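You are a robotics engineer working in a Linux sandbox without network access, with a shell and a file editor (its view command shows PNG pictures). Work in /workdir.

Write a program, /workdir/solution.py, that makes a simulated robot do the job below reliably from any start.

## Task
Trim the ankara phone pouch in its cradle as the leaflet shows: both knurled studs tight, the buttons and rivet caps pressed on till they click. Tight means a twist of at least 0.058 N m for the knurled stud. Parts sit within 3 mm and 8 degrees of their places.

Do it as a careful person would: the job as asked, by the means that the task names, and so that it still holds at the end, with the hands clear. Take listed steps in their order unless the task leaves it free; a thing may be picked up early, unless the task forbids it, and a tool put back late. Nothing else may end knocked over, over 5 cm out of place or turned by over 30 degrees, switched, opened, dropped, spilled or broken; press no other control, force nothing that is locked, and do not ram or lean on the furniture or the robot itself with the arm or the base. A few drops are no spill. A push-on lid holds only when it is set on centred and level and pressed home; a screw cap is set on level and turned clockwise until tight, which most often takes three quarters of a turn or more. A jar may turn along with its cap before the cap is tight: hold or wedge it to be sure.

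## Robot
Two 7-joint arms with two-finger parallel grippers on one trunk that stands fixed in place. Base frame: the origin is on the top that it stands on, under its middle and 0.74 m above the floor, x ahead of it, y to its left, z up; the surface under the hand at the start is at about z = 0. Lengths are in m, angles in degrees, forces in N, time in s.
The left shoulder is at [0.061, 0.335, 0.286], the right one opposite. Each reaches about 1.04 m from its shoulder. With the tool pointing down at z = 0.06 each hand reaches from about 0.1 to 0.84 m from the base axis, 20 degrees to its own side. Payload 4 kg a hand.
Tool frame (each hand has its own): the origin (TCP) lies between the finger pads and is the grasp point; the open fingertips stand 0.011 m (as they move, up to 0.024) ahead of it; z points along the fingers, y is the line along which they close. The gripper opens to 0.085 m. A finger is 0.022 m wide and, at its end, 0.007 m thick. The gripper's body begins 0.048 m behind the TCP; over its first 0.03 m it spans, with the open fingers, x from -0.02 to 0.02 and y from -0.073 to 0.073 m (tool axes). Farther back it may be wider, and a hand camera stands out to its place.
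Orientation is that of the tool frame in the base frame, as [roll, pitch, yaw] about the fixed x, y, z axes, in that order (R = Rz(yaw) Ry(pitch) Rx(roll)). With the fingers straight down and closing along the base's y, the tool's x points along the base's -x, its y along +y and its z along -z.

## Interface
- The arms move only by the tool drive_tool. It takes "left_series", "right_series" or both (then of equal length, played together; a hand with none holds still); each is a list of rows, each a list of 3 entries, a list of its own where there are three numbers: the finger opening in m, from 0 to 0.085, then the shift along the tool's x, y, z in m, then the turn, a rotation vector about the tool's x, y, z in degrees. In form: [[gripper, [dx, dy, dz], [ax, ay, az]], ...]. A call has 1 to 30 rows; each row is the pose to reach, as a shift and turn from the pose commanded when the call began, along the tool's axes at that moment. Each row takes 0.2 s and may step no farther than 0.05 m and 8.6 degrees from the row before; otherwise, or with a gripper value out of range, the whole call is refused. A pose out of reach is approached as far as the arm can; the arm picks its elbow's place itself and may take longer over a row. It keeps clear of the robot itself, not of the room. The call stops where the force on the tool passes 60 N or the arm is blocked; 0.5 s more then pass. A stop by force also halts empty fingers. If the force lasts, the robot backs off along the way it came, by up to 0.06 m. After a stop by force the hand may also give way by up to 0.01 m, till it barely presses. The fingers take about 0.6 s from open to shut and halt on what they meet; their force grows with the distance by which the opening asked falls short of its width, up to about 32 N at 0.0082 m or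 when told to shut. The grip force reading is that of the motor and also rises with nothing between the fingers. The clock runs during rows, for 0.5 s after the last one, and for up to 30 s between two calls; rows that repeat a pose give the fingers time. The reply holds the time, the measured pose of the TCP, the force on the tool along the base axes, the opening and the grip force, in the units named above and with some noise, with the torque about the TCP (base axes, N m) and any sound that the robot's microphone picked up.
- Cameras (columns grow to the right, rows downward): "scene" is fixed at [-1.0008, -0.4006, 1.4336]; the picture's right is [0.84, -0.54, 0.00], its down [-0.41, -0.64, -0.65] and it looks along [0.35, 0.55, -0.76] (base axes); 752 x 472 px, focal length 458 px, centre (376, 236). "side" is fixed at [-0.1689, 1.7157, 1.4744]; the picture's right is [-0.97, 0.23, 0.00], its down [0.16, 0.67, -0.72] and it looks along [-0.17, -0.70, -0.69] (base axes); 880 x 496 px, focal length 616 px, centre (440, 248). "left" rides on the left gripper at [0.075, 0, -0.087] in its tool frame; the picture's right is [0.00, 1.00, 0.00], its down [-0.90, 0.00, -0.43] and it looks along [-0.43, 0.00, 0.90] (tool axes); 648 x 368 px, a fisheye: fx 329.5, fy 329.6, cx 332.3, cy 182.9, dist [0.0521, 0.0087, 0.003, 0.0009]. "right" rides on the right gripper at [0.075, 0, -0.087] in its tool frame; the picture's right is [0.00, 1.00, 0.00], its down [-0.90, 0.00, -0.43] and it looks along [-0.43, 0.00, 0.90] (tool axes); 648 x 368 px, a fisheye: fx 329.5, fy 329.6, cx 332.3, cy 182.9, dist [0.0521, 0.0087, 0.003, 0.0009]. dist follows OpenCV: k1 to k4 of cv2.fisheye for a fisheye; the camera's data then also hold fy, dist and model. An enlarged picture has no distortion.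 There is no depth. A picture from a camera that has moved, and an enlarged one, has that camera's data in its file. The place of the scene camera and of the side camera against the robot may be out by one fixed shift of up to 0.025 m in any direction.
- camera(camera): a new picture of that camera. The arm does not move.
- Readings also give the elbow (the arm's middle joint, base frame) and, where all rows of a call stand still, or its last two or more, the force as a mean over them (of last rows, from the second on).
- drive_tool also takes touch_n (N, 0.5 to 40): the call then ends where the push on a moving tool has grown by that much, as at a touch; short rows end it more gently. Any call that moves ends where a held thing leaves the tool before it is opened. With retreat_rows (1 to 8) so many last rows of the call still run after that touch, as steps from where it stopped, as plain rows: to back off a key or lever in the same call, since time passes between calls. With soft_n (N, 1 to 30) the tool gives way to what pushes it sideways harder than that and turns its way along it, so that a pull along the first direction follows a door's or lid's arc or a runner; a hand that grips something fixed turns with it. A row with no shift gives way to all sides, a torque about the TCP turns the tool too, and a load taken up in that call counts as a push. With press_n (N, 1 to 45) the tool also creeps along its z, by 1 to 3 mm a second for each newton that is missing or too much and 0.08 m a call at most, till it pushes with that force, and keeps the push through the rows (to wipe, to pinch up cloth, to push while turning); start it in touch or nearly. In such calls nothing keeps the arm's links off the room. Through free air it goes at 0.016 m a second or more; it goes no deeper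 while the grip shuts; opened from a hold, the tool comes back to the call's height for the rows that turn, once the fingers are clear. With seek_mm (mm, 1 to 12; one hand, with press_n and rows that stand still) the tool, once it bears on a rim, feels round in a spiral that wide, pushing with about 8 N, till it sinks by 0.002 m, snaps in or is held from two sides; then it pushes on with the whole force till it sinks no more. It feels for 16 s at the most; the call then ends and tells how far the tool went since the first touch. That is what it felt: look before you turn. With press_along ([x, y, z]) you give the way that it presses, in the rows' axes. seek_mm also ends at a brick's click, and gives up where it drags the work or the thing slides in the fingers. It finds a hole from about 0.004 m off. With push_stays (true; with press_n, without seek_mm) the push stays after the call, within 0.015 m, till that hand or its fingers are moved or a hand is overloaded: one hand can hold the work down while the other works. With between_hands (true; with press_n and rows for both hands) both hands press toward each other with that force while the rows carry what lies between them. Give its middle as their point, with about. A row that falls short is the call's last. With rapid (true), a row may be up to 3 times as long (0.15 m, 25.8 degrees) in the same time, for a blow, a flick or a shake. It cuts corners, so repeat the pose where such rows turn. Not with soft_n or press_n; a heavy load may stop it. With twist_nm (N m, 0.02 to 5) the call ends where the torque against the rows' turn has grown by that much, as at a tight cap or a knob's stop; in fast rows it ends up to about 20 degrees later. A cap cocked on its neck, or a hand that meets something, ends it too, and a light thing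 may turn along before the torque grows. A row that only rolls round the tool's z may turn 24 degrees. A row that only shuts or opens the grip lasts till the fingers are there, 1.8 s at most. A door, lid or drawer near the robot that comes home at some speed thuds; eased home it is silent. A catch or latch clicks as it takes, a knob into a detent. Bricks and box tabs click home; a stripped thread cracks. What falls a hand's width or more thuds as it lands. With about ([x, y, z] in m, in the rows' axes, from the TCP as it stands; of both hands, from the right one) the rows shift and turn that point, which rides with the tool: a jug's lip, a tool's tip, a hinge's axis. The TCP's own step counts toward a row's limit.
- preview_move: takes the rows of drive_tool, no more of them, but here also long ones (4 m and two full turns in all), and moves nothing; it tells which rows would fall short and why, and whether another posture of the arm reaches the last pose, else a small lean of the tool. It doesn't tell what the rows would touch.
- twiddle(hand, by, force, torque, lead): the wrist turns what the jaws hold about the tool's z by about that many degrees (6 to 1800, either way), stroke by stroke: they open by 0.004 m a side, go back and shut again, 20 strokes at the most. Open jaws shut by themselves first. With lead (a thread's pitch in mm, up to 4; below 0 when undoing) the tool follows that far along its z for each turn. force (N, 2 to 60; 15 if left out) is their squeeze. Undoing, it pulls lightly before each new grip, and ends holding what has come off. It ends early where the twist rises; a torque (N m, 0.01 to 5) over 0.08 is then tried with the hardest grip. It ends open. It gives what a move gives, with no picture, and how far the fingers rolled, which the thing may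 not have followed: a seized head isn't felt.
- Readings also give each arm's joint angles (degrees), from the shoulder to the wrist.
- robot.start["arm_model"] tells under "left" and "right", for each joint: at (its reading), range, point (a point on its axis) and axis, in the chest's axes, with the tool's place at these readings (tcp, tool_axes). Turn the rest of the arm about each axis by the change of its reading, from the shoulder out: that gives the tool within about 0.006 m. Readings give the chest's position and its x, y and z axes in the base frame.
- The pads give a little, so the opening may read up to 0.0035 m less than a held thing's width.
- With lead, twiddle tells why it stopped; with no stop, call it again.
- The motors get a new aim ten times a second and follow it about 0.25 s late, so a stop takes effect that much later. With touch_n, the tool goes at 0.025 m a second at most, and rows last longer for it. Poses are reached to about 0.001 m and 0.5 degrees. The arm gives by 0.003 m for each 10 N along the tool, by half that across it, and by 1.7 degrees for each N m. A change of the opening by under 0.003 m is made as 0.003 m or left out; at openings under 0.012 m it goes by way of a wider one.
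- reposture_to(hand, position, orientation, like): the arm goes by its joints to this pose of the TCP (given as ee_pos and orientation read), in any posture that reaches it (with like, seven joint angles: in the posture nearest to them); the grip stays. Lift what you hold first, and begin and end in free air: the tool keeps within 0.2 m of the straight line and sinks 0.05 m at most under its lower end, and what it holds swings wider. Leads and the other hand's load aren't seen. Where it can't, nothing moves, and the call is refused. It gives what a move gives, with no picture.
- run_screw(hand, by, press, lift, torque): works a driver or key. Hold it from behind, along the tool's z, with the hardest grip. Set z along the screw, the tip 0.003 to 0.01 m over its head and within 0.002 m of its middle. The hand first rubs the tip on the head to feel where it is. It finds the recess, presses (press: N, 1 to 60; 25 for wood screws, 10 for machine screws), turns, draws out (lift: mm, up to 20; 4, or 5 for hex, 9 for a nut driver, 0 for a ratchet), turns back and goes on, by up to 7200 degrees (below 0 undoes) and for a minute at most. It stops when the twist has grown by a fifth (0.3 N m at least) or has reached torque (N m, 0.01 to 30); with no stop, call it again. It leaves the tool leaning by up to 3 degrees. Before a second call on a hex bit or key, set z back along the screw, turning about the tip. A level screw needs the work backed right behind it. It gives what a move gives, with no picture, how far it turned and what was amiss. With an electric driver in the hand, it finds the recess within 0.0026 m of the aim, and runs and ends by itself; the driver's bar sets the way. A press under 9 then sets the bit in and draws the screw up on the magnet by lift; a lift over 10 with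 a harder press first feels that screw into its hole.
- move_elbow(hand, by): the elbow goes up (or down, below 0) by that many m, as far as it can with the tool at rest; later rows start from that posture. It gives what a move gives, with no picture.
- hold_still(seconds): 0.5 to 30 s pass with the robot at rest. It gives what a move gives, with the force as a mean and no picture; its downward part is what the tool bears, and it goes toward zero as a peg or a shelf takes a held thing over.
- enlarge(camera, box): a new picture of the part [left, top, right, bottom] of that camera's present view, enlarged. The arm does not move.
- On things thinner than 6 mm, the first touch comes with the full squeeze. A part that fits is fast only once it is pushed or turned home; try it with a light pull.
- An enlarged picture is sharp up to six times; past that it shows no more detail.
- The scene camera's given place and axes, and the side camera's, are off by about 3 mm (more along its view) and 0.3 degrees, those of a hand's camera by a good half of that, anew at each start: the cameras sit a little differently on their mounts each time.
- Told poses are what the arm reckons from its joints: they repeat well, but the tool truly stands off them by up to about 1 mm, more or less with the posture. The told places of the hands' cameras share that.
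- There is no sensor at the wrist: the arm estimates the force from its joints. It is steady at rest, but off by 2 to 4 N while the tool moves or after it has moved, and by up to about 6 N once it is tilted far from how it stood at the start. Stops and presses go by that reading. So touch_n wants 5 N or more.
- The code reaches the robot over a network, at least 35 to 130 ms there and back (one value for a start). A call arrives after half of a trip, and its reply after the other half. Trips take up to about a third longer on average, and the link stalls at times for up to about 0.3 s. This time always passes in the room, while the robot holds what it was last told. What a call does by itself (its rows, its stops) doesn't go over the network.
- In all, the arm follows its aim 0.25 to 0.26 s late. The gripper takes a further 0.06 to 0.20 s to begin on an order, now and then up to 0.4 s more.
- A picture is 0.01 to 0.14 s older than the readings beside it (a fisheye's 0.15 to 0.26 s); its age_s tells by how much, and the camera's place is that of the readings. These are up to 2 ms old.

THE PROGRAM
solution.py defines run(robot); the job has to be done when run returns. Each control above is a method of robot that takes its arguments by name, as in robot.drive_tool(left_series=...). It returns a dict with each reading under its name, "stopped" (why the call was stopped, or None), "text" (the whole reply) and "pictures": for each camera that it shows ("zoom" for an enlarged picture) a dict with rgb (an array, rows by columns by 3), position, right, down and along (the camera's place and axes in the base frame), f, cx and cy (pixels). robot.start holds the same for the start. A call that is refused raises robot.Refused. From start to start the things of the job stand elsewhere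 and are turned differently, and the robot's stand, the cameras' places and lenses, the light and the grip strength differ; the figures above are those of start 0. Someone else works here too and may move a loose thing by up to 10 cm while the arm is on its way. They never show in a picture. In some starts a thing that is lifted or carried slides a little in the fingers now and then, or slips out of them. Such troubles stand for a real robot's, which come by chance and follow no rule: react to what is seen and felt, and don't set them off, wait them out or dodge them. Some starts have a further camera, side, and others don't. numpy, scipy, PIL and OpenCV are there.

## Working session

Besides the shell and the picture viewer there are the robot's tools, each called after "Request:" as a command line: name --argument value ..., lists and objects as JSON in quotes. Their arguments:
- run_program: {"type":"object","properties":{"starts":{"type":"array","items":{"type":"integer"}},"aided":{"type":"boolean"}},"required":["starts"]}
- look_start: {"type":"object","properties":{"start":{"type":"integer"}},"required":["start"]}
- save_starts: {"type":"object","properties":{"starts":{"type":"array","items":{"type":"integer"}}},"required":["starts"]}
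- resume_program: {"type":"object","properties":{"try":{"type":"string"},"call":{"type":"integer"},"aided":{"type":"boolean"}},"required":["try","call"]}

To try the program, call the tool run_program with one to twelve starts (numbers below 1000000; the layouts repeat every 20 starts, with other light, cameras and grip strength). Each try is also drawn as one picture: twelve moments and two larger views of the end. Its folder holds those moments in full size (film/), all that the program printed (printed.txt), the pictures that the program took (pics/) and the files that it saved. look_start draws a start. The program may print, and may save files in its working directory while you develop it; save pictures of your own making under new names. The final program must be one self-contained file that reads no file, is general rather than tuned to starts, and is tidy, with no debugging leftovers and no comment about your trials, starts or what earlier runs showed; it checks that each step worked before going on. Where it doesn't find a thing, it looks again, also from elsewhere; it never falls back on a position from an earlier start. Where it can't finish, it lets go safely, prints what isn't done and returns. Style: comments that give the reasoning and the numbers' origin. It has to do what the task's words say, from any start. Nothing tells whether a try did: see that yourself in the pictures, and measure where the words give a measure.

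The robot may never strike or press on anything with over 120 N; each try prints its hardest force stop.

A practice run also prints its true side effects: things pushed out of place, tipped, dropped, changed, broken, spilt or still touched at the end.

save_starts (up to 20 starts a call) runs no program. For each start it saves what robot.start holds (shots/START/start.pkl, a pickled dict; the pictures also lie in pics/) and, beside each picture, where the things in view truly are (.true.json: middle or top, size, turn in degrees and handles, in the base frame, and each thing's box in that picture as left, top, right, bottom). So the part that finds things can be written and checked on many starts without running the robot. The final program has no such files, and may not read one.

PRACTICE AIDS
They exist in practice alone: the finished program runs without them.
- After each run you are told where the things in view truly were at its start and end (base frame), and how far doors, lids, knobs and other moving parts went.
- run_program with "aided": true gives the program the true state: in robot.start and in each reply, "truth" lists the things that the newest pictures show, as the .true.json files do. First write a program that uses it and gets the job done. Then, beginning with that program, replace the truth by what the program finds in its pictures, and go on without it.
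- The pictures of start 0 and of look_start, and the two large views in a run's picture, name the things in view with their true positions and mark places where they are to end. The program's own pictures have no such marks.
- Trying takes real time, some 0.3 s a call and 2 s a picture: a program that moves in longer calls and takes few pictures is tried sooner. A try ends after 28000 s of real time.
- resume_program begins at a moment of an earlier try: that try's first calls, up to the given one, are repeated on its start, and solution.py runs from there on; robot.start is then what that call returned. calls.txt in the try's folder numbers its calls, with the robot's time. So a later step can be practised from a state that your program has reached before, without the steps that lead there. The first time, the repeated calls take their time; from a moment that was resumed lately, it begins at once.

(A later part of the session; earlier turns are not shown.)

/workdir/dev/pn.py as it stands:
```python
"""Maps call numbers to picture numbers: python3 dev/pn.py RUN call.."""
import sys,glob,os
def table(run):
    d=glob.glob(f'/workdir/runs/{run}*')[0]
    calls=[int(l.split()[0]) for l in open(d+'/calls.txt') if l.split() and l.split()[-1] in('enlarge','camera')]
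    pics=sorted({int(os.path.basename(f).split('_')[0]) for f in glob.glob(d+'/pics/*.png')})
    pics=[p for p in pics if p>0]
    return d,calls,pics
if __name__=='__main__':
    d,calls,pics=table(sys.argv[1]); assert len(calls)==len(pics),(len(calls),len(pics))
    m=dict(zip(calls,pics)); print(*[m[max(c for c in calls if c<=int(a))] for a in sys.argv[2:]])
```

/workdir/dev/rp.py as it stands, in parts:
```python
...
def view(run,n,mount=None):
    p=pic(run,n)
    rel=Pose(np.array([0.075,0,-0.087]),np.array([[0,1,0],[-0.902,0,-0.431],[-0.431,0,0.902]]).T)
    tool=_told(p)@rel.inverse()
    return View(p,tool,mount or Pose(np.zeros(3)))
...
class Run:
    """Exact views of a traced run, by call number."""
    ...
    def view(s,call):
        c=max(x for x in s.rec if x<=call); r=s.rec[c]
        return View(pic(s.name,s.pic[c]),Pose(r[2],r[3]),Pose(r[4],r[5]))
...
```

Request:
run_program --starts '[0,1,2,3,4,5,6,7,8,11,12,18]' --aided true

```text
start 0: the program ran to its end; ended at 1162 s after 608 calls; force stops 0; side effects: none; picture: runs/015_start0/film.png
truly, at the start (base frame, m): dotted pocket band middle [0.377, 0.34, 0.019], turned -90.0 degrees; yellow closing tab middle [0.287, -0.041, 0.019], turned -90.0 degrees; strap loop middle [0.362, -0.024, 0.019], turned -90.0 degrees; strap loop middle [0.362, -0.119, 0.019], turned -90.0 degrees; knurled stud middle [0.439, 0.242, 0.015], turned -71.0 degrees; knurled stud middle [0.499, 0.212, 0.006], turned 173.0 degrees; rivet cap middle [0.407, 0.415, 0.021], turned -90.0 degrees; rivet cap middle [0.352, 0.415, 0.021], turned -90.0 degrees; large button middle [0.287, -0.115, 0.023], turned -90.0 degrees; green covered button middle [0.272, 0.36, 0.022], turned -90.0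 degrees; orange covered button middle [0.272, 0.415, 0.022], turned -90.0 degrees; white covered button middle [0.272, 0.305, 0.022], turned -90.0 degrees; stiffened phone pouch middle [0.302, 0.15, 0.025], turned -90.0 degrees; pouch work board middle [0.342, 0.15, 0.01], turned -90.0 degrees; pouch leaflet middle [0.624, 0.129, 0.133], turned -89.0 degrees; folded green pouch middle [0.26, 0.75, 0.009], turned -86.0 degrees
truly, at the end (base frame, m): dotted pocket band middle [0.304, 0.202, 0.029], turned -90.0 degrees; yellow closing tab middle [0.304, 0.09, 0.029], turned -90.0 degrees; strap loop middle [0.34, 0.088, 0.029], turned -89.0 degrees; strap loop middle [0.269, 0.087, 0.029], turned -90.0 degrees; knurled stud middle [0.339, 0.092, 0.037], turned -85.0 degrees; knurled stud middle [0.269, 0.091, 0.037], turned 111.0 degrees; rivet cap middle [0.269, 0.202, 0.035], turned 92.0 degrees; rivet cap middle [0.337, 0.203, 0.035], turned -93.0 degrees; large button middle [0.304, 0.106, 0.037], turned -89.0 degrees; green covered button middle [0.273, 0.153, 0.032], turned -103.0 degrees; orange covered button middle [0.304, 0.153, 0.032], turned -90.0 degrees; white covered button middle [0.335, 0.153, 0.032], turned -89.0 degrees; folded green pouch middle [0.26, 0.75, 0.009], turned -86.0 degrees; folded orange pouch middle [0.16, 0.715, 0.009], turned -96.0 degrees; coiled strap middle [0.061, 0.731, 0.009], turned 90.0 degrees; pink mailer right lid wing middle [0.283, 0.943, 0.002], turned to 0.0 degrees (shut 90.0, open 0.0)
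truly, parts that move: pink mailer right lid wing turns from 90 (shut) to 0 (open) degrees: 0 at the start, 0 to 0 on the way, 0 at the end
Mishap: the pouch's print is not recognised
The pouch is trimmed.

start 1: the program ran to its end; ended at 1631 s after 958 calls; force stops 0; side effects: none; picture: runs/015_start1/film.png
truly, at the start (base frame, m): dotted pocket band middle [0.377, 0.34, 0.019], turned -90.0 degrees; yellow closing tab middle [0.287, -0.041, 0.019], turned -90.0 degrees; strap loop middle [0.362, -0.024, 0.019], turned -90.0 degrees; strap loop middle [0.362, -0.119, 0.019], turned -90.0 degrees; knurled stud middle [0.221, -0.142, 0.015], turned -71.0 degrees; knurled stud middle [0.402, -0.137, 0.015], turned 8.0 degrees; rivet cap middle [0.407, 0.415, 0.021], turned -90.0 degrees; rivet cap middle [0.352, 0.415, 0.021], turned -90.0 degrees; large button middle [0.287, -0.115, 0.023], turned -90.0 degrees; green covered button middle [0.272, 0.36, 0.022], turned -90.0 degrees; orange covered button middle [0.272, 0.415, 0.022], turned -90.0 degrees; white covered button middle [0.272, 0.305, 0.022], turned -90.0 degrees; pouch leaflet middle [0.61, 0.125, 0.133], turned -86.0 degrees; pouch work board middle [0.342, 0.15, 0.01], turned -90.0 degrees; stiffened phone pouch middle [0.302, 0.15, 0.025], turned -90.0 degrees; folded green pouch middle [0.26, 0.75, 0.009], turned -86.0 degrees
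truly, at the end (base frame, m): dotted pocket band middle [0.301, 0.208, 0.029], turned -89.0 degrees; yellow closing tab middle [0.302, 0.096, 0.029], turned -89.0 degrees; strap loop middle [0.337, 0.094, 0.029], turned -89.0 degrees; strap loop middle [0.268, 0.093, 0.029], turned -89.0 degrees; knurled stud middle [0.337, 0.098, 0.037], turned -86.0 degrees; knurled stud middle [0.267, 0.097, 0.037], turned 5.0 degrees; rivet cap middle [0.415, 0.094, 0.016], turned -124.0 degrees; rivet cap middle [0.335, 0.209, 0.035], turned -95.0 degrees; large button middle [0.302, 0.113, 0.037], turned -90.0 degrees; green covered button middle [0.27, 0.159, 0.032], turned -104.0 degrees; orange covered button middle [0.301, 0.16, 0.032], turned -91.0 degrees; white covered button middle [0.332, 0.16, 0.032], turned -90.0 degrees; folded green pouch middle [0.26, 0.75, 0.009], turned -86.0 degrees; folded orange pouch middle [0.16, 0.715, 0.009], turned -96.0 degrees; coiled strap middle [0.06, 0.731, 0.009], turned 90.0 degrees; pink mailer right lid wing middle [0.283, 0.943, 0.002], turned to 0.0 degrees (shut 90.0, open 0.0)
truly, parts that move: pink mailer right lid wing turns from 90 (shut) to 0 (open) degrees: 0 at the start, 0 to 0 on the way, 0 at the end
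Mishap: the pouch's print is not recognised
Mishap: the rivet cap is not on its pin
Mishap: the rivet cap is not in the fingers
Mishap: the rivet cap is not in the fingers
Mishap: the rivet cap is not in the fingers
Mishap: the rivet cap is not on its pin
Mishap: the rivet cap is not in the fingers
Mishap: the left arm stopped: stopped in row 4 (left hand): the held t
Giving up: the step keeps failing
Not done: rivet cap

start 2: the program ran to its end; ended at 1139 s after 550 calls; force stops 0; side effects: none; picture: runs/015_start2/film.png
truly, at the start (base frame, m): dotted pocket band middle [0.377, 0.34, 0.019], turned -90.0 degrees; yellow closing tab middle [0.287, -0.041, 0.019], turned -90.0 degrees; strap loop middle [0.362, -0.024, 0.019], turned -90.0 degrees; strap loop middle [0.362, -0.119, 0.019], turned -90.0 degrees; knurled stud middle [0.449, -0.135, 0.015], turned -169.0 degrees; knurled stud middle [0.418, -0.16, 0.015], turned -165.0 degrees; rivet cap middle [0.407, 0.415, 0.021], turned -90.0 degrees; rivet cap middle [0.352, 0.415, 0.021], turned -90.0 degrees; large button middle [0.287, -0.115, 0.023], turned -90.0 degrees; green covered button middle [0.272, 0.36, 0.022], turned -90.0 degrees; orange covered button middle [0.272, 0.415, 0.022], turned -90.0 degrees; white covered button middle [0.272, 0.305, 0.022], turned -90.0 degrees; stiffened phone pouch middle [0.302, 0.15, 0.025], turned -90.0 degrees; pouch work board middle [0.342, 0.15, 0.01], turned -90.0 degrees; pouch leaflet middle [0.61, 0.159, 0.133], turned -89.0 degrees; folded green pouch middle [0.26, 0.75, 0.009], turned -86.0 degrees
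truly, at the end (base frame, m): dotted pocket band middle [0.297, 0.209, 0.029], turned -90.0 degrees; yellow closing tab middle [0.296, 0.097, 0.029], turned -91.0 degrees; strap loop middle [0.33, 0.094, 0.029], turned -91.0 degrees; strap loop middle [0.261, 0.094, 0.029], turned -90.0 degrees; knurled stud middle [0.331, 0.098, 0.037], turned 175.0 degrees; knurled stud middle [0.261, 0.098, 0.037], turned -175.0 degrees; rivet cap middle [0.262, 0.209, 0.035], turned -110.0 degrees; rivet cap middle [0.33, 0.209, 0.035], turned -92.0 degrees; large button middle [0.296, 0.113, 0.037], turned -90.0 degrees; green covered button middle [0.265, 0.16, 0.032], turned -120.0 degrees; orange covered button middle [0.296, 0.16, 0.032], turned -92.0 degrees; white covered button middle [0.327, 0.16, 0.032], turned -90.0 degrees; folded green pouch middle [0.26, 0.75, 0.009], turned -86.0 degrees; folded orange pouch middle [0.16, 0.715, 0.009], turned -96.0 degrees; coiled strap middle [0.061, 0.731, 0.009], turned 90.0 degrees; pink mailer right lid wing middle [0.283, 0.943, 0.002], turned to 0.0 degrees (shut 90.0, open 0.0)
truly, parts that move: pink mailer right lid wing turns from 90 (shut) to 0 (open) degrees: 0 at the start, 0 to 0 on the way, 0 at the end
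The pouch is trimmed.

start 3: the program ran to its end; ended at 1707 s after 1041 calls; force stops 0; side effects: none; picture: runs/015_start3/film.png
truly, at the start (base frame, m): dotted pocket band middle [0.377, 0.34, 0.019], turned -90.0 degrees; yellow closing tab middle [0.287, -0.041, 0.019], turned -90.0 degrees; strap loop middle [0.362, -0.024, 0.019], turned -90.0 degrees; strap loop middle [0.362, -0.119, 0.019], turned -90.0 degrees; knurled stud middle [0.227, 0.093, 0.015], turned 78.0 degrees; knurled stud middle [0.47, -0.208, 0.006], turned -110.0 degrees; rivet cap middle [0.407, 0.415, 0.021], turned -90.0 degrees; rivet cap middle [0.352, 0.415, 0.021], turned -90.0 degrees; large button middle [0.287, -0.115, 0.023], turned -90.0 degrees; green covered button middle [0.272, 0.36, 0.022], turned -90.0 degrees; orange covered button middle [0.272, 0.415, 0.022], turned -90.0 degrees; white covered button middle [0.272, 0.305, 0.022], turned -90.0 degrees; stiffened phone pouch middle [0.302, 0.15, 0.025], turned -90.0 degrees; pouch work board middle [0.342, 0.15, 0.01], turned -90.0 degrees; pouch leaflet middle [0.602, 0.142, 0.133], turned -94.0 degrees; folded green pouch middle [0.26, 0.75, 0.009], turned -86.0 degrees
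truly, at the end (base frame, m): dotted pocket band middle [0.302, 0.208, 0.029], turned -90.0 degrees; yellow closing tab middle [0.301, 0.096, 0.029], turned -90.0 degrees; strap loop middle [0.336, 0.092, 0.029], turned -91.0 degrees; strap loop middle [0.267, 0.093, 0.029], turned -90.0 degrees; knurled stud middle [0.337, 0.097, 0.037], turned 60.0 degrees; knurled stud middle [0.267, 0.097, 0.037], turned -126.0 degrees; rivet cap middle [0.268, 0.208, 0.037], turned -135.0 degrees; rivet cap middle [0.336, 0.208, 0.035], turned -92.0 degrees; large button middle [0.302, 0.112, 0.037], turned -90.0 degrees; green covered button middle [0.271, 0.159, 0.032], turned -105.0 degrees; orange covered button middle [0.302, 0.159, 0.032], turned -91.0 degrees; white covered button middle [0.333, 0.159, 0.032], turned -90.0 degrees; folded green pouch middle [0.26, 0.75, 0.009], turned -86.0 degrees; folded orange pouch middle [0.16, 0.715, 0.009], turned -96.0 degrees; coiled strap middle [0.06, 0.731, 0.009], turned 90.0 degrees; pink mailer right lid wing middle [0.283, 0.943, 0.002], turned to 0.0 degrees (shut 90.0, open 0.0)
truly, parts that move: pink mailer right lid wing turns from 90 (shut) to 0 (open) degrees: 0 at the start, 0 to 0 on the way, 0 at the end
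Mishap: the knurled stud is no longer where it was
Mishap: the pouch's print is not recognised
Mishap: the rivet cap is not on its pin
Mishap: the rivet cap is not in the fingers
Mishap: the rivet cap is not in the fingers
Mishap: the pouch's print is not recognised
Mishap: the rivet cap is not in the fingers
Mishap: the rivet cap is not in the fingers
Mishap: the rivet cap is not on its pin
Giving up: the step keeps failing
Not done: rivet cap

start 4: the program ran to its end; ended at 1401 s after 758 calls; force stops 0; side effects: none; picture: runs/015_start4/film.png
truly, at the start (base frame, m): dotted pocket band middle [0.327, 0.39, 0.019], turned -90.0 degrees; yellow closing tab middle [0.237, 0.009, 0.019], turned -90.0 degrees; strap loop middle [0.312, 0.026, 0.019], turned -90.0 degrees; strap loop middle [0.312, -0.069, 0.019], turned -90.0 degrees; knurled stud middle [0.176, -0.193, 0.006], turned 97.0 degrees; knurled stud middle [0.146, 0.152, 0.006], turned 167.0 degrees; rivet cap middle [0.357, 0.465, 0.021], turned -90.0 degrees; rivet cap middle [0.302, 0.465, 0.021], turned -90.0 degrees; large button middle [0.237, -0.065, 0.023], turned -90.0 degrees; green covered button middle [0.222, 0.41, 0.022], turned -90.0 degrees; orange covered button middle [0.222, 0.465, 0.022], turned -90.0 degrees; white covered button middle [0.222, 0.355, 0.022], turned -90.0 degrees; pouch leaflet middle [0.543, 0.251, 0.133], turned -90.0 degrees; pouch work board middle [0.292, 0.2, 0.01], turned -90.0 degrees; stiffened phone pouch middle [0.252, 0.2, 0.025], turned -90.0 degrees; folded green pouch middle [0.21, 0.8, 0.009], turned -86.0 degrees
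truly, at the end (base frame, m): dotted pocket band middle [0.252, 0.26, 0.029], turned -90.0 degrees; yellow closing tab middle [0.252, 0.148, 0.029], turned -90.0 degrees; strap loop middle [0.286, 0.144, 0.029], turned -91.0 degrees; strap loop middle [0.217, 0.144, 0.029], turned -90.0 degrees; knurled stud middle [0.217, 0.149, 0.037], turned 81.0 degrees; knurled stud middle [0.287, 0.148, 0.037], turned 151.0 degrees; rivet cap middle [0.218, 0.26, 0.035], turned 132.0 degrees; rivet cap middle [0.286, 0.259, 0.035], turned -87.0 degrees; large button middle [0.252, 0.164, 0.037], turned -90.0 degrees; green covered button middle [0.221, 0.211, 0.032], turned -135.0 degrees; orange covered button middle [0.252, 0.211, 0.032], turned -91.0 degrees; white covered button middle [0.283, 0.21, 0.032], turned -90.0 degrees; folded green pouch middle [0.21, 0.8, 0.009], turned -86.0 degrees; folded orange pouch middle [0.11, 0.765, 0.009], turned -96.0 degrees
Mishap: the rivet cap is not on its pin
Mishap: the rivet cap is not on its pin
The pouch is trimmed.

start 5: the program ran to its end; ended at 1048 s after 535 calls; force stops 0; side effects: none; picture: runs/015_start5/film.png
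truly, at the start (base frame, m): dotted pocket band middle [0.377, 0.39, 0.019], turned -90.0 degrees; yellow closing tab middle [0.287, 0.009, 0.019], turned -90.0 degrees; strap loop middle [0.362, 0.026, 0.019], turned -90.0 degrees; strap loop middle [0.362, -0.069, 0.019], turned -90.0 degrees; knurled stud middle [0.134, 0.004, 0.006], turned -68.0 degrees; knurled stud middle [0.409, -0.101, 0.015], turned -65.0 degrees; rivet cap middle [0.407, 0.465, 0.021], turned -90.0 degrees; rivet cap middle [0.352, 0.465, 0.021], turned -90.0 degrees; large button middle [0.287, -0.065, 0.023], turned -90.0 degrees; green covered button middle [0.272, 0.41, 0.022], turned -90.0 degrees; orange covered button middle [0.272, 0.465, 0.022], turned -90.0 degrees; white covered button middle [0.272, 0.355, 0.022], turned -90.0 degrees; stiffened phone pouch middle [0.302, 0.2, 0.025], turned -90.0 degrees; pouch work board middle [0.342, 0.2, 0.01], turned -90.0 degrees; pouch leaflet middle [0.609, 0.196, 0.133], turned -92.0 degrees; folded green pouch middle [0.26, 0.8, 0.009], turned -86.0 degrees
truly, at the end (base frame, m): dotted pocket band middle [0.302, 0.256, 0.029], turned -89.0 degrees; yellow closing tab middle [0.304, 0.144, 0.029], turned -90.0 degrees; strap loop middle [0.338, 0.141, 0.029], turned -90.0 degrees; strap loop middle [0.269, 0.141, 0.029], turned -89.0 degrees; knurled stud middle [0.339, 0.145, 0.037], turned -83.0 degrees; knurled stud middle [0.269, 0.145, 0.037], turned -81.0 degrees; rivet cap middle [0.269, 0.256, 0.035], turned -89.0 degrees; rivet cap middle [0.337, 0.256, 0.035], turned -91.0 degrees; large button middle [0.304, 0.16, 0.037], turned -89.0 degrees; green covered button middle [0.272, 0.207, 0.032], turned -90.0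 degrees; orange covered button middle [0.303, 0.207, 0.032], turned -90.0 degrees; white covered button middle [0.334, 0.207, 0.032], turned -89.0 degrees; folded green pouch middle [0.26, 0.8, 0.009], turned -86.0 degrees; folded orange pouch middle [0.16, 0.765, 0.009], turned -96.0 degrees; coiled strap middle [0.061, 0.781, 0.009], turned 90.0 degrees
The pouch is trimmed.

start 6: the program ran to its end; ended at 1718 s after 1013 calls; force stops 0; side effects: none; picture: runs/015_start6/film.png
truly, at the start (base frame, m): dotted pocket band middle [0.377, 0.34, 0.019], turned -90.0 degrees; yellow closing tab middle [0.287, -0.041, 0.019], turned -90.0 degrees; strap loop middle [0.362, -0.024, 0.019], turned -90.0 degrees; strap loop middle [0.362, -0.119, 0.019], turned -90.0 degrees; knurled stud middle [0.412, 0.039, 0.015], turned 61.0 degrees; knurled stud middle [0.579, -0.099, 0.006], turned -29.0 degrees; rivet cap middle [0.407, 0.415, 0.021], turned -90.0 degrees; rivet cap middle [0.352, 0.415, 0.021], turned -90.0 degrees; large button middle [0.287, -0.115, 0.023], turned -90.0 degrees; green covered button middle [0.272, 0.36, 0.022], turned -90.0 degrees; orange covered button middle [0.272, 0.415, 0.022], turned -90.0 degrees; white covered button middle [0.272, 0.305, 0.022], turned -90.0 degrees; stiffened phone pouch middle [0.302, 0.15, 0.025], turned -90.0 degrees; pouch work board middle [0.342, 0.15, 0.01], turned -90.0 degrees; pouch leaflet middle [0.624, 0.192, 0.133], turned -92.0 degrees
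truly, at the end (base frame, m): dotted pocket band middle [0.294, 0.216, 0.029], turned -91.0 degrees; yellow closing tab middle [0.293, 0.105, 0.029], turned -91.0 degrees; strap loop middle [0.329, 0.101, 0.029], turned -90.0 degrees; strap loop middle [0.258, 0.102, 0.029], turned -90.0 degrees; knurled stud middle [0.328, 0.105, 0.037], turned 51.0 degrees; knurled stud middle [0.258, 0.106, 0.037], turned -26.0 degrees; rivet cap middle [0.26, 0.217, 0.037], turned -124.0 degrees; rivet cap middle [0.328, 0.216, 0.035], turned -92.0 degrees; large button middle [0.293, 0.121, 0.037], turned -91.0 degrees; green covered button middle [0.263, 0.168, 0.032], turned -135.0 degrees; orange covered button middle [0.294, 0.168, 0.032], turned -94.0 degrees; white covered button middle [0.325, 0.167, 0.032], turned -144.0 degrees; folded green pouch middle [0.26, 0.75, 0.009], turned -86.0 degrees; folded orange pouch middle [0.16, 0.715, 0.009], turned -96.0 degrees; coiled strap middle [0.061, 0.731, 0.009], turned 90.0 degrees; pink mailer right lid wing middle [0.283, 0.943, 0.002], turned to 0.0 degrees (shut 90.0, open 0.0)
truly, parts that move: pink mailer right lid wing turns from 90 (shut) to 0 (open) degrees: 0 at the start, 0 to 0 on the way, 0 at the end
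Mishap: the pouch's print is not recognised
Mishap: the pouch's print is not recognised
Mishap: the rivet cap is not on its pin
Mishap: the rivet cap is not in the fingers
Mishap: the rivet cap is not in the fingers
Mishap: the left arm fell short of its aim
Mishap: the rivet cap is not on its pin
Mishap: the rivet cap is not in the fingers
Mishap: the rivet cap is not in the fingers
Giving up: the step keeps failing
Not done: rivet cap

start 7: the program ran to its end; ended at 1069 s after 523 calls; force stops 0; side effects: none; picture: runs/015_start7/film.png
truly, at the start (base frame, m): dotted pocket band middle [0.377, 0.44, 0.019], turned -90.0 degrees; yellow closing tab middle [0.287, 0.059, 0.019], turned -90.0 degrees; strap loop middle [0.362, 0.076, 0.019], turned -90.0 degrees; strap loop middle [0.362, -0.019, 0.019], turned -90.0 degrees; knurled stud middle [0.403, -0.117, 0.006], turned -88.0 degrees; knurled stud middle [0.428, 0.113, 0.015], turned 85.0 degrees; rivet cap middle [0.407, 0.515, 0.021], turned -90.0 degrees; rivet cap middle [0.352, 0.515, 0.021], turned -90.0 degrees; large button middle [0.287, -0.015, 0.023], turned -90.0 degrees; green covered button middle [0.272, 0.46, 0.022], turned -90.0 degrees; orange covered button middle [0.272, 0.515, 0.022], turned -90.0 degrees; white covered button middle [0.272, 0.405, 0.022], turned -90.0 degrees; pouch leaflet middle [0.608, 0.258, 0.133], turned -92.0 degrees; pouch work board middle [0.342, 0.25, 0.01], turned -90.0 degrees; stiffened phone pouch middle [0.302, 0.25, 0.025], turned -90.0 degrees
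truly, at the end (base frame, m): dotted pocket band middle [0.303, 0.304, 0.029], turned -90.0 degrees; yellow closing tab middle [0.303, 0.192, 0.029], turned -90.0 degrees; strap loop middle [0.338, 0.189, 0.029], turned -90.0 degrees; strap loop middle [0.268, 0.189, 0.029], turned -90.0 degrees; knurled stud middle [0.268, 0.193, 0.037], turned -107.0 degrees; knurled stud middle [0.338, 0.193, 0.037], turned 62.0 degrees; rivet cap middle [0.269, 0.304, 0.035], turned -91.0 degrees; rivet cap middle [0.337, 0.304, 0.035], turned -91.0 degrees; large button middle [0.303, 0.208, 0.037], turned -90.0 degrees; green covered button middle [0.272, 0.255, 0.032], turned -90.0 degrees; orange covered button middle [0.303, 0.255, 0.032], turned -91.0 degrees; white covered button middle [0.334, 0.255, 0.032], turned -91.0 degrees; folded green pouch middle [0.26, 0.85, 0.009], turned -86.0 degrees; folded orange pouch middle [0.16, 0.815, 0.009], turned -96.0 degrees
The pouch is trimmed.

start 8: the program ran to its end; ended at 1219 s after 627 calls; force stops 0; side effects: none; picture: runs/015_start8/film.png
truly, at the start (base frame, m): dotted pocket band middle [0.377, 0.44, 0.019], turned -90.0 degrees; yellow closing tab middle [0.287, 0.059, 0.019], turned -90.0 degrees; strap loop middle [0.362, 0.076, 0.019], turned -90.0 degrees; strap loop middle [0.362, -0.019, 0.019], turned -90.0 degrees; knurled stud middle [0.41, 0.145, 0.015], turned -8.0 degrees; knurled stud middle [0.184, 0.033, 0.006], turned -14.0 degrees; rivet cap middle [0.407, 0.515, 0.021], turned -90.0 degrees; rivet cap middle [0.352, 0.515, 0.021], turned -90.0 degrees; large button middle [0.287, -0.015, 0.023], turned -90.0 degrees; green covered button middle [0.272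, 0.46, 0.022], turned -90.0 degrees; orange covered button middle [0.272, 0.515, 0.022], turned -90.0 degrees; white covered button middle [0.272, 0.405, 0.022], turned -90.0 degrees; stiffened phone pouch middle [0.302, 0.25, 0.025], turned -90.0 degrees; pouch work board middle [0.342, 0.25, 0.01], turned -90.0 degrees; pouch leaflet middle [0.598, 0.34, 0.133], turned -88.0 degrees
truly, at the end (base frame, m): dotted pocket band middle [0.305, 0.31, 0.029], turned -90.0 degrees; yellow closing tab middle [0.304, 0.197, 0.029], turned -90.0 degrees; strap loop middle [0.339, 0.194, 0.029], turned -90.0 degrees; strap loop middle [0.27, 0.194, 0.029], turned -89.0 degrees; knurled stud middle [0.339, 0.198, 0.037], turned -28.0 degrees; knurled stud middle [0.269, 0.198, 0.037], turned -26.0 degrees; rivet cap middle [0.27, 0.309, 0.035], turned -91.0 degrees; rivet cap middle [0.343, 0.311, 0.038], turned -82.0 degrees; large button middle [0.304, 0.213, 0.037], turned -88.0 degrees; green covered button middle [0.273, 0.26, 0.032], turned -68.0 degrees; orange covered button middle [0.304, 0.26, 0.032], turned -90.0 degrees; white covered button middle [0.335, 0.26, 0.032], turned -22.0 degrees; folded green pouch middle [0.26, 0.85, 0.009], turned -86.0 degrees; folded orange pouch middle [0.16, 0.815, 0.009], turned -96.0 degrees; pouch leaflet middle [0.598, 0.34, 0.133], turned -88.0 degrees
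Mishap: the knurled stud is no longer where it was
The pouch is trimmed.

start 11: the program ran to its end; ended at 468 s after 355 calls; force stops 0; side effects: none; picture: runs/015_start11/film.png
truly, at the start (base frame, m): dotted pocket band middle [0.327, 0.34, 0.019], turned -90.0 degrees; yellow closing tab middle [0.237, -0.041, 0.019], turned -90.0 degrees; strap loop middle [0.312, -0.024, 0.019], turned -90.0 degrees; strap loop middle [0.312, -0.119, 0.019], turned -90.0 degrees; knurled stud middle [0.445, 0.025, 0.006], turned -28.0 degrees; knurled stud middle [0.11, -0.017, 0.006], turned -147.0 degrees; rivet cap middle [0.357, 0.415, 0.021], turned -90.0 degrees; rivet cap middle [0.302, 0.415, 0.021], turned -90.0 degrees; large button middle [0.237, -0.115, 0.023], turned -90.0 degrees; green covered button middle [0.222, 0.36, 0.022], turned -90.0 degrees; orange covered button middle [0.222, 0.415, 0.022], turned -90.0 degrees; white covered button middle [0.222, 0.305, 0.022], turned -90.0 degrees; pouch leaflet middle [0.565, 0.15, 0.133], turned -90.0 degrees; folded green pouch middle [0.21, 0.75, 0.009], turned -86.0 degrees; stiffened phone pouch middle [0.252, 0.15, 0.025], turned -90.0 degrees; pouch work board middle [0.292, 0.15, 0.01], turned -90.0 degrees
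truly, at the end (base frame, m): dotted pocket band middle [0.327, 0.34, 0.019], turned -90.0 degrees; yellow closing tab middle [0.237, -0.041, 0.019], turned -90.0 degrees; strap loop middle [0.287, 0.093, 0.029], turned -90.0 degrees; strap loop middle [0.217, 0.093, 0.029], turned -90.0 degrees; knurled stud middle [0.445, 0.025, 0.006], turned -28.0 degrees; knurled stud middle [0.287, 0.097, 0.041], turned -140.0 degrees; rivet cap middle [0.357, 0.415, 0.021], turned -90.0 degrees; rivet cap middle [0.302, 0.415, 0.021], turned -90.0 degrees; large button middle [0.237, -0.115, 0.023], turned -90.0 degrees; green covered button middle [0.222, 0.36, 0.022], turned -90.0 degrees; orange covered button middle [0.222, 0.415, 0.022], turned -90.0 degrees; white covered button middle [0.222, 0.305, 0.022], turned -90.0 degrees; folded green pouch middle [0.21, 0.75, 0.009], turned -86.0 degrees; folded orange pouch middle [0.11, 0.715, 0.009], turned -96.0 degrees
Mishap: the left arm fell short of its aim
Mishap: the left arm fell short of its aim
Mishap: the left arm fell short of its aim
Mishap: the left arm fell short of its aim
Mishap: the left arm fell short of its aim
Mishap: the left arm fell short of its aim
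Mishap: the left arm fell short of its aim
Mishap: the left arm fell short of its aim
Giving up: the step keeps failing
Not done: knurled stud, knurled stud, closing tab, large button, white

start 12: the program ran to its end; ended at 1417 s after 772 calls; force stops 0; side effects: none; picture: runs/015_start12/film.png
truly, at the start (base frame, m): dotted pocket band middle [0.377, 0.34, 0.019], turned -90.0 degrees; yellow closing tab middle [0.287, -0.041, 0.019], turned -90.0 degrees; strap loop middle [0.362, -0.024, 0.019], turned -90.0 degrees; strap loop middle [0.362, -0.119, 0.019], turned -90.0 degrees; knurled stud middle [0.491, 0.213, 0.006], turned -5.0 degrees; knurled stud middle [0.164, -0.097, 0.006], turned -80.0 degrees; rivet cap middle [0.407, 0.415, 0.021], turned -90.0 degrees; rivet cap middle [0.352, 0.415, 0.021], turned -90.0 degrees; large button middle [0.287, -0.115, 0.023], turned -90.0 degrees; green covered button middle [0.272, 0.36, 0.022], turned -90.0 degrees; orange covered button middle [0.272, 0.415, 0.022], turned -90.0 degrees; white covered button middle [0.272, 0.305, 0.022], turned -90.0 degrees; stiffened phone pouch middle [0.302, 0.15, 0.025], turned -90.0 degrees; pouch work board middle [0.342, 0.15, 0.01], turned -90.0 degrees; pouch leaflet middle [0.615, 0.16, 0.133], turned -91.0 degrees; folded green pouch middle [0.26, 0.75, 0.009], turned -86.0 degrees
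truly, at the end (base frame, m): dotted pocket band middle [0.3, 0.208, 0.029], turned -89.0 degrees; yellow closing tab middle [0.301, 0.097, 0.029], turned -91.0 degrees; strap loop middle [0.335, 0.093, 0.029], turned -91.0 degrees; strap loop middle [0.265, 0.093, 0.029], turned -90.0 degrees; knurled stud middle [0.336, 0.098, 0.037], turned -102.0 degrees; knurled stud middle [0.266, 0.097, 0.037], turned -87.0 degrees; rivet cap middle [0.266, 0.208, 0.035], turned -76.0 degrees; rivet cap middle [0.334, 0.209, 0.035], turned -91.0 degrees; large button middle [0.301, 0.113, 0.037], turned -90.0 degrees; green covered button middle [0.269, 0.159, 0.032], turned -120.0 degrees; orange covered button middle [0.3, 0.16, 0.032], turned -91.0 degrees; white covered button middle [0.331, 0.16, 0.032], turned -90.0 degrees; folded green pouch middle [0.26, 0.75, 0.009], turned -86.0 degrees; folded orange pouch middle [0.16, 0.715, 0.009], turned -96.0 degrees; coiled strap middle [0.061, 0.731, 0.009], turned 90.0 degrees; pink mailer right lid wing middle [0.283, 0.943, 0.002], turned to 0.0 degrees (shut 90.0, open 0.0)
truly, parts that move: pink mailer right lid wing turns from 90 (shut) to 0 (open) degrees: 0 at the start, 0 to 0 on the way, 0 at the end
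Mishap: the pouch's print is not recognised
Mishap: the rivet cap is not on its pin
Mishap: the rivet cap is not on its pin
The pouch is trimmed.

start 18: the program ran to its end; ended at 1578 s after 968 calls; force stops 0; side effects: none; picture: runs/015_start18/film.png
truly, at the start (base frame, m): dotted pocket band middle [0.377, 0.34, 0.019], turned -90.0 degrees; yellow closing tab middle [0.287, -0.041, 0.019], turned -90.0 degrees; strap loop middle [0.362, -0.024, 0.019], turned -90.0 degrees; strap loop middle [0.362, -0.119, 0.019], turned -90.0 degrees; knurled stud middle [0.217, -0.006, 0.015], turned -33.0 degrees; knurled stud middle [0.109, -0.002, 0.006], turned 44.0 degrees; rivet cap middle [0.407, 0.415, 0.021], turned -90.0 degrees; rivet cap middle [0.352, 0.415, 0.021], turned -90.0 degrees; large button middle [0.287, -0.115, 0.023], turned -90.0 degrees; green covered button middle [0.272, 0.36, 0.022], turned -90.0 degrees; orange covered button middle [0.272, 0.415, 0.022], turned -90.0 degrees; white covered button middle [0.272, 0.305, 0.022], turned -90.0 degrees; stiffened phone pouch middle [0.302, 0.15, 0.025], turned -90.0 degrees; pouch leaflet middle [0.613, 0.078, 0.133], turned -87.0 degrees; pouch work board middle [0.342, 0.15, 0.01], turned -90.0 degrees; folded green pouch middle [0.26, 0.75, 0.009], turned -86.0 degrees
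truly, at the end (base frame, m): dotted pocket band middle [0.306, 0.208, 0.029], turned -91.0 degrees; yellow closing tab middle [0.304, 0.096, 0.029], turned -91.0 degrees; strap loop middle [0.339, 0.092, 0.029], turned -91.0 degrees; strap loop middle [0.27, 0.093, 0.029], turned -90.0 degrees; knurled stud middle [0.339, 0.096, 0.037], turned -43.0 degrees; knurled stud middle [0.269, 0.097, 0.037], turned 19.0 degrees; rivet cap middle [0.272, 0.208, 0.035], turned -63.0 degrees; rivet cap middle [0.34, 0.207, 0.035], turned -96.0 degrees; large button middle [0.304, 0.112, 0.037], turned -60.0 degrees; green covered button middle [0.274, 0.159, 0.032], turned -121.0 degrees; orange covered button middle [0.305, 0.159, 0.032], turned -92.0 degrees; white covered button middle [0.336, 0.158, 0.032], turned -91.0 degrees; folded green pouch middle [0.26, 0.75, 0.009], turned -86.0 degrees; folded orange pouch middle [0.16, 0.715, 0.009], turned -96.0 degrees; coiled strap middle [0.06, 0.731, 0.009], turned 90.0 degrees; pink mailer right lid wing middle [0.283, 0.943, 0.002], turned to 0.0 degrees (shut 90.0, open 0.0)
truly, parts that move: pink mailer right lid wing turns from 90 (shut) to 0 (open) degrees: 0 at the start, 0 to 0 on the way, 0 at the end
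Mishap: the pouch's print is not recognised
Mishap: the rivet cap is not on its pin
Mishap: the rivet cap is not in the fingers
Mishap: the rivet cap is not in the fingers
Mishap: the right arm fell short of its aim
Mishap: the rivet cap is not in the fingers
Mishap: the rivet cap is not in the fingers
The pouch is trimmed.
```

```bash
cd /workdir && cp -r dev/src dev/src_v3; echo == 8; awk '/fit  rivet34/{f=1} f' runs/015_start8/trace.txt | head -28 | cut -c1-190 | grep -av "on_pins r\|inspect\|> grip"; echo == 11; grep -a -B6 -A3 -m2 "move failed" runs/015_start11/trace.txt | cut -c1-200
```

```text
== 8
 542  1104 > fit  rivet34
 548  1113   measure [V,V] [V,V] rivet [350.8, 510.9, 21.0] -> P(350.2,513.6,17.0 y0.0 t0.0)  TRUE [407, 514, 21] y-90.0 t0 [352, 514, 21] y-90.0 t0 cpu3.6 q=0.09,0.09
 549  1113  plan  rivet34 P(350.2,513.6,17.0 y0.0 t0.0) -> Plan(0.0 left S(350.2,513.6,41.5 y-165 l0) S(336.5,307.3,55.8 y-164 l0) a0)
 551  1120   refit  L rivet P(350.2,513.6,17.0 y0.0 t0.0) 0.0045 -> P(350.3,513.8,17.0 y0.0 t0.0)  TRUE [407, 514, 21] y-90.0 t0 [352, 514, 21] y-90.0 t0 q=0.88
 555  1125   hold L -> None gap 13.7 F 21 W [1.4, 0.8, 0.8] held [-0.1, 0.0, 20.6]
 556  1125   refit  L rivet P(350.3,513.9,17.0 y-0.0 t0.0) 0.002 -> P(350.4,514.1,17.0 y-0.0 t0.0)  TRUE [407, 514, 21] y-90.0 t0 [352, 514, 21] y-90.0 t0 q=0.70
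 557  1126  > set_down  L rivet34 S(336.5,307.3,55.8 y-164 l0)
 558  1130   hold L -> None gap 13.7 F 21 W [0.1, 0.2, 0.4] held [0.1, -0.2, 20.6]
 559  1130   locate True P(302.9,250.5,29.0 y-88.5 t0.0)
 560  1130   refit  L rivet P(336.4,306.8,40.0 y1.0 t0.1) 0.0025 -> P(335.1,306.7,40.0 y1.0 t0.1)  TRUE [407, 514, 21] y-90.0 t0 [338, 307, 44] y-89.0 t0 q=0.48
 564  1134   settle l [0.0, -0.5, -0.3] [0.1, -0.4, -0.2] [0.2, 0.7, -0.3] [0.1, -0.3, 0.8]
 565  1136   hold L -> None gap 13.7 F 20 W [0.4, 1.3, 1.3] held [-1.1, -0.5, 20.6]
 567  1138  > fasten  rivet34 L
 570  1140    locate True P(301.4,249.9,27.1 y-89.1 t0.0)
 571  1140   height_on_pins  L rivet34 -> -0.00371  TRUE [407, 514, 21] y-90.0 t0 [341, 311, 38] y-84.0 t38 q=0.78
 571  1140   > press_home  L rivet34
 576  1146    settle l [-0.9, -0.4, 0.1] [0.2, -0.5, -1.0] [0.6, 0.3, 0.1] [-0.7, 0.6, 0.1]
 578  1150    drive_tool {'press_n': 25, 'press_along': [0.0, 0.0, 1.0]} z=[0.3351, 0.308, 0.0675] F=[-3.9, 2.2, 24.8] heard=None rolled=None stop=None
 580  1153    drive_tool {'press_n': 45, 'press_along': [0.0, 0.0, 1.0]} z=[0.3353, 0.3077, 0.0672] F=[-7.3, 2.2, 45.9] heard=None rolled=None stop=None
 582  1156    drive_tool {'press_n': 45, 'press_along': [0.0, 0.0, 1.0]} z=[0.3358, 0.3077, 0.0672] F=[-5.5, 1.4, 43.4] heard=None rolled=None stop=None
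 587  1160    locate True P(302.4,250.2,27.4 y-89.5 t0.0)
 588  1160   height_on_pins  L rivet34 -> -0.0005839  TRUE [408, 514, 21] y-90.0 t0 [343, 311, 38] y-82.0 t35 q=0.32
 588  1160 > fit  rivet-34
== 11
 124   173   locate True P(250.8,149.7,26.3 y-90.0 t0.0)
 125   173   refit  L knurled P(287.1,98.6,42.9 y-0.0 t0.0) 0.0025 -> P(287.3,98.1,42.9 y-0.0 t0.0)  TRUE [445, 25, 6] y-28.0 t0 [288, 98, 49] y-140.0 t0 q=0.62
 129   178   settle l [-0.5, 0.5, -0.3] [0.4, 0.1, 0.7] [0.3, 0.5, -0.5] [-0.2, -0.6, -0.3]
 130   179   hold L -> None gap 13.9 F 17 W [-3.0, -0.8, 1.5] held [1.2, 0.2, 20.5]
 130   179   on_pins knurled35 0.004906 -> True
 132   182  > fasten  knurled35 L
 134   187   move failed: aim S(350.0,620.0,300.0 y-130 l0) at S(338.1,614.6,300.7 y-131 l1) joints [-175.5, -40.3, -84.8, 91.6, -40.2, 91.5, 41.1]
 134   187  !! fasten Trouble: the left arm fell short of its aim
 134   187 !! fit Trouble: the left arm fell short of its aim
 134   187 PRINT Mishap: the left arm fell short of its aim
--
 165   210   loose orange (224,414) (104,391) (116,-207) (279,481) (260,468)  TRUE [222, 415, 22] y-90.0 t0
 165   210   loose green (222,358)  TRUE [222, 360, 22] y-90.0 t0
 165   210   loose knurled (444,25) (432,13)  TRUE [445, 25, 6] y-28.0 t0 [287, 97, 41] y-140.0 t0
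 165   210   loose rivet (300,408) (354,409) (293,421) (347,423) (192,192)  TRUE [357, 415, 21] y-90.0 t0 [302, 415, 21] y-90.0 t0
 165   210 > fit  knurled35
 165   210  > fasten  knurled35 R
 167   229   move failed: aim S(350.0,620.0,300.0 y-130 l0) at S(333.8,615.4,300.9 y-124 l1) joints [-175.5, -36.6, -89.0, 92.0, -36.6, 88.3, 31.6]
 167   229  !! fasten Trouble: the left arm fell short of its aim
 167   229 !! fit Trouble: the left arm fell short of its aim
 167   229 PRINT Mishap: the left arm fell short of its aim
```

```bash
cd /workdir && for k in 0 1 2 3 4 5 6 7 8 12 18; do echo "== $k"; grep -a "height_on_pins  . rivet\|locate False" runs/015_start$k/trace.txt | sed 's/TRUE.*q=/q=/; s/height_on_pins//; s/  */ /g' | cut -c1-50 | tr '\n' '|'; echo; done; grep -ah seam_fit runs/015_*/trace.txt | awk '{print $5,$(NF-0)}' | sort | awk '{a[$1]=a[$1]" "$2} END{for(k in a) print k,a[k]}' | cut -c1-400
```

```text
== 0
 208 463 locate False P(300.7,149.9,27.2 y-89.3 t0| 209 463 locate False P(300.7,149.9,27.2 y-89.3 t0| 561 1088 L rivet34 -> 0.003259 q=0.62| 598 1144 R rivet-34 -> 0.003306 q=0.71|
== 1
 494 1001 L rivet34 -> 0.002841 q=0.69| 517 1037 locate False P(302.4,149.2,26.9 y-90.0 t| 518 1037 locate False P(302.4,149.2,26.9 y-90.0 t| 581 1120 locate False P(302.4,149.2,26.9 y-90.0 t| 593 1132 locate False P(303.9,150.6,27.2 y-90.0 t| 595 1132 R rivet-34 -> 0.005266 q=0.58| 796 1387 locate False P(304.1,150.4,27.1 y-90.0 t| 808 1399 locate False P(302.7,149.2,27.3 y-89.2 t| 810 1399 R rivet-34 -> 0.005057 q=0.52|
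== 2
 494 1039 L rivet34 -> 0.003555 q=0.65| 540 1120 R rivet-34 -> 0.002449 q=0.63|
== 3
 533 1048 L rivet34 -> 0.002678 q=0.74| 559 1088 locate False P(303.7,147.7,27.5 y-89.9 t| 560 1088 locate False P(303.7,147.7,27.5 y-89.9 t| 623 1166 locate False P(303.7,147.7,27.5 y-89.9 t| 631 1173 locate False P(304.5,148.2,27.5 y-89.9 t| 645 1204 locate False P(304.7,148.3,27.7 y-89.8 t| 647 1204 R rivet-34 -> inf q=0.18| 801 1383 locate False P(302.5,146.9,27.3 y-89.3 t| 802 1383 locate False P(302.5,146.9,27.3 y-89.3 t|1020 1678 locate False P(302.5,146.9,27.3 y-89.3 t|1027 1684 locate False P(302.1,148.4,27.2 y-89.8 t|1039 1702 R rivet-34 -> 0.005813 q=0.57|
== 4
 494 1044 R rivet34 -> 0.002794 q=0.62| 543 1127 locate False P(252.2,202.0,27.2 y-89.4 t| 555 1138 locate False P(252.5,202.8,26.7 y-89.4 t| 557 1138 R rivet-34 -> 0.004554 q=0.60| 636 1244 locate False P(252.2,202.6,27.1 y-89.4 t| 648 1256 locate False P(251.6,202.7,27.0 y-89.9 t| 650 1256 R rivet-34 -> 0.006922 q=0.69| 738 1373 locate False P(251.7,202.9,27.0 y-90.0 t| 747 1383 locate False P(251.9,202.9,26.9 y-90.0 t| 749 1383 R rivet-34 -> 0.002712 q=0.57|
== 5
 484 975 L rivet34 -> 0.002167 q=0.68| 510 1012 locate False P(302.6,195.9,27.0 y-89.2 t| 524 1029 R rivet-34 -> 0.002933 q=0.63|
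== 6
 413 946 locate False P(301.7,152.5,27.1 y-89.9 t0| 414 946 locate False P(301.7,152.5,27.1 y-89.9 t0| 562 1140 L rivet34 -> 0.002732 q=0.80| 586 1178 locate False P(293.6,159.2,26.8 y-90.5 t| 587 1178 locate False P(293.6,159.2,26.8 y-90.5 t| 655 1265 locate False P(293.6,159.2,26.8 y-90.5 t| 667 1277 locate False P(292.7,157.9,26.7 y-90.4 t| 669 1277 R rivet-34 -> 0.007081 q=0.63| 901 1583 locate False P(292.6,158.0,26.6 y-90.5 t| 907 1588 locate False P(292.1,158.7,27.0 y-90.4 t| 916 1597 locate False P(292.2,158.8,27.2 y-90.3 t| 918 1597 R rivet-34 -> 0.006242 q=0.55|
== 7
 480 1002 L rivet34 -> 0.00222 q=0.69| 512 1049 R rivet-34 -> 0.00276 q=0.62|
== 8
 571 1140 L rivet34 -> -0.00371 q=0.78| 588 1160 L rivet34 -> -0.0005839 q=0.32| 617 1201 R rivet-34 -> 0.003267 q=0.74|
== 12
 483 1005 L rivet34 -> 0.003221 q=0.74| 508 1045 locate False P(301.4,152.1,26.7 y-90.3 t| 509 1045 locate False P(301.4,152.1,26.7 y-90.3 t| 576 1130 locate False P(301.4,152.1,26.7 y-90.3 t| 586 1141 locate False P(302.7,151.1,26.9 y-90.5 t| 588 1141 R rivet-34 -> 0.007276 q=0.62| 655 1246 locate False P(302.6,151.0,26.6 y-90.5 t| 664 1254 locate False P(302.9,150.2,27.1 y-90.1 t| 678 1286 locate False P(302.6,150.7,27.9 y-90.5 t| 680 1286 R rivet-34 -> 0.007854 q=0.54| 747 1384 locate False P(299.2,149.0,26.9 y-89.4 t| 760 1397 R rivet-34 -> 0.003603 q=0.74|
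== 18
 541 1062 L rivet34 -> 0.002902 q=0.66| 565 1097 locate False P(304.0,147.4,26.3 y-89.7 t| 566 1097 locate False P(304.0,147.4,26.3 y-89.7 t| 630 1173 locate False P(304.0,147.4,26.3 y-89.7 t| 638 1180 locate False P(303.9,147.8,27.0 y-90.0 t| 648 1190 locate False P(304.0,148.3,26.9 y-90.0 t| 650 1190 R rivet-34 -> 0.007625 q=0.57| 942 1546 locate False P(304.8,149.5,27.2 y-90.6 t| 948 1551 locate False P(305.1,149.2,27.3 y-90.9 t| 958 1561 R rivet-34 -> 0.002633 q=0.65|
strap  0.4954 0.5027 0.5157 0.5158 0.5251 0.5266 0.5281 0.5321 0.5333 0.534 0.5345 0.5347 0.5357 0.5379 0.5379 0.5405 0.5423 0.5432 0.5445 0.5452 0.5461 0.5467 0.5499 0.5511
closing  0.203 0.2123 0.2153 0.2176 0.2192 0.2222 0.223 0.2231 0.224 0.2252 0.2287
pocket  0.2279 0.2352 0.2365 0.2386 0.2492 0.2555 0.2566 0.2591 0.2891 0.2976 0.3151
```

```bash
cd /workdir && cat > /tmp/m.py <<'E'
import sys; sys.path.insert(0,'/workdir/dev')
from rp import *
from PIL import ImageDraw
def sheet(items,cols,size):
    W=Image.new('RGB',(size*cols,size*((len(items)+cols-1)//cols)))
    for k,(run,c) in enumerate(items):
        im=Image.fromarray(Run(run).view(c).rgb).rotate(180); im.thumbnail((size,size),Image.LANCZOS)
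        ImageDraw.Draw(im).text((4,4),f'{run} {c}',fill=(255,255,0)); W.paste(im,(k%cols*size,k//cols*size))
    W.save('/workdir/view/a.png')
if __name__=='__main__':
    sheet([(a.split(':')[0],int(a.split(':')[1])) for a in sys.argv[3:]],int(sys.argv[1]),int(sys.argv[2]))
E
cp /tmp/m.py dev/sheet.py; sed -i "s#glob.glob(f'/workdir/runs/{run}\*')\[0\]#sorted(glob.glob(f'/workdir/runs/{run}*'),key=len)[0]#" dev/pn.py; python3 dev/sheet.py 4 360 015_start1:517 015_start1:518 015_start1:593 015_start1:595 015_start8:559 015_start8:560 015_start8:571 015_start0:209; grep -a "plan  knur\|move failed\|free_hands\|preview" runs/015_start11/trace.txt | head -12 | cut -c1-200; grep -c reposture runs/015_start11/calls.txt
```

```text
 114   153  plan  knurled35 P(109.3,-17.1,0.0 y0.0 t0.0) -> Plan(0.0 left S(109.3,-17.1,26.5 y-165 l0) S(287.8,96.6,57.7 y-165 l0) a0) cpu1.7
 134   187   move failed: aim S(350.0,620.0,300.0 y-130 l0) at S(338.1,614.6,300.7 y-131 l1) joints [-175.5, -40.3, -84.8, 91.6, -40.2, 91.5, 41.1]
 134   187 > free_hands 
 167   229   move failed: aim S(350.0,620.0,300.0 y-130 l0) at S(333.8,615.4,300.9 y-124 l1) joints [-175.5, -36.6, -89.0, 92.0, -36.6, 88.3, 31.6]
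 167   229 > free_hands 
 195   266   move failed: aim S(350.0,620.0,300.0 y-130 l0) at S(337.1,613.9,300.6 y-127 l1) joints [-175.4, -37.1, -88.5, 92.0, -37.5, 88.8, 34.9]
 195   266 > free_hands 
 228   308   move failed: aim S(350.0,620.0,300.0 y-130 l0) at S(336.0,613.2,300.7 y-125 l1) joints [-175.2, -35.4, -90.6, 92.1, -35.5, 87.4, 30.9]
 228   308 > free_hands 
 261   349   move failed: aim S(350.0,620.0,300.0 y-130 l0) at S(334.7,615.0,301.3 y-123 l1) joints [-175.4, -36.7, -88.9, 91.9, -36.7, 88.5, 30.2]
 261   349 > free_hands 
 289   385   move failed: aim S(350.0,620.0,300.0 y-130 l0) at S(335.2,613.6,301.0 y-126 l0) joints [-175.5, -38.6, -86.6, 91.8, -38.6, 90.4, 35.0]
0
```

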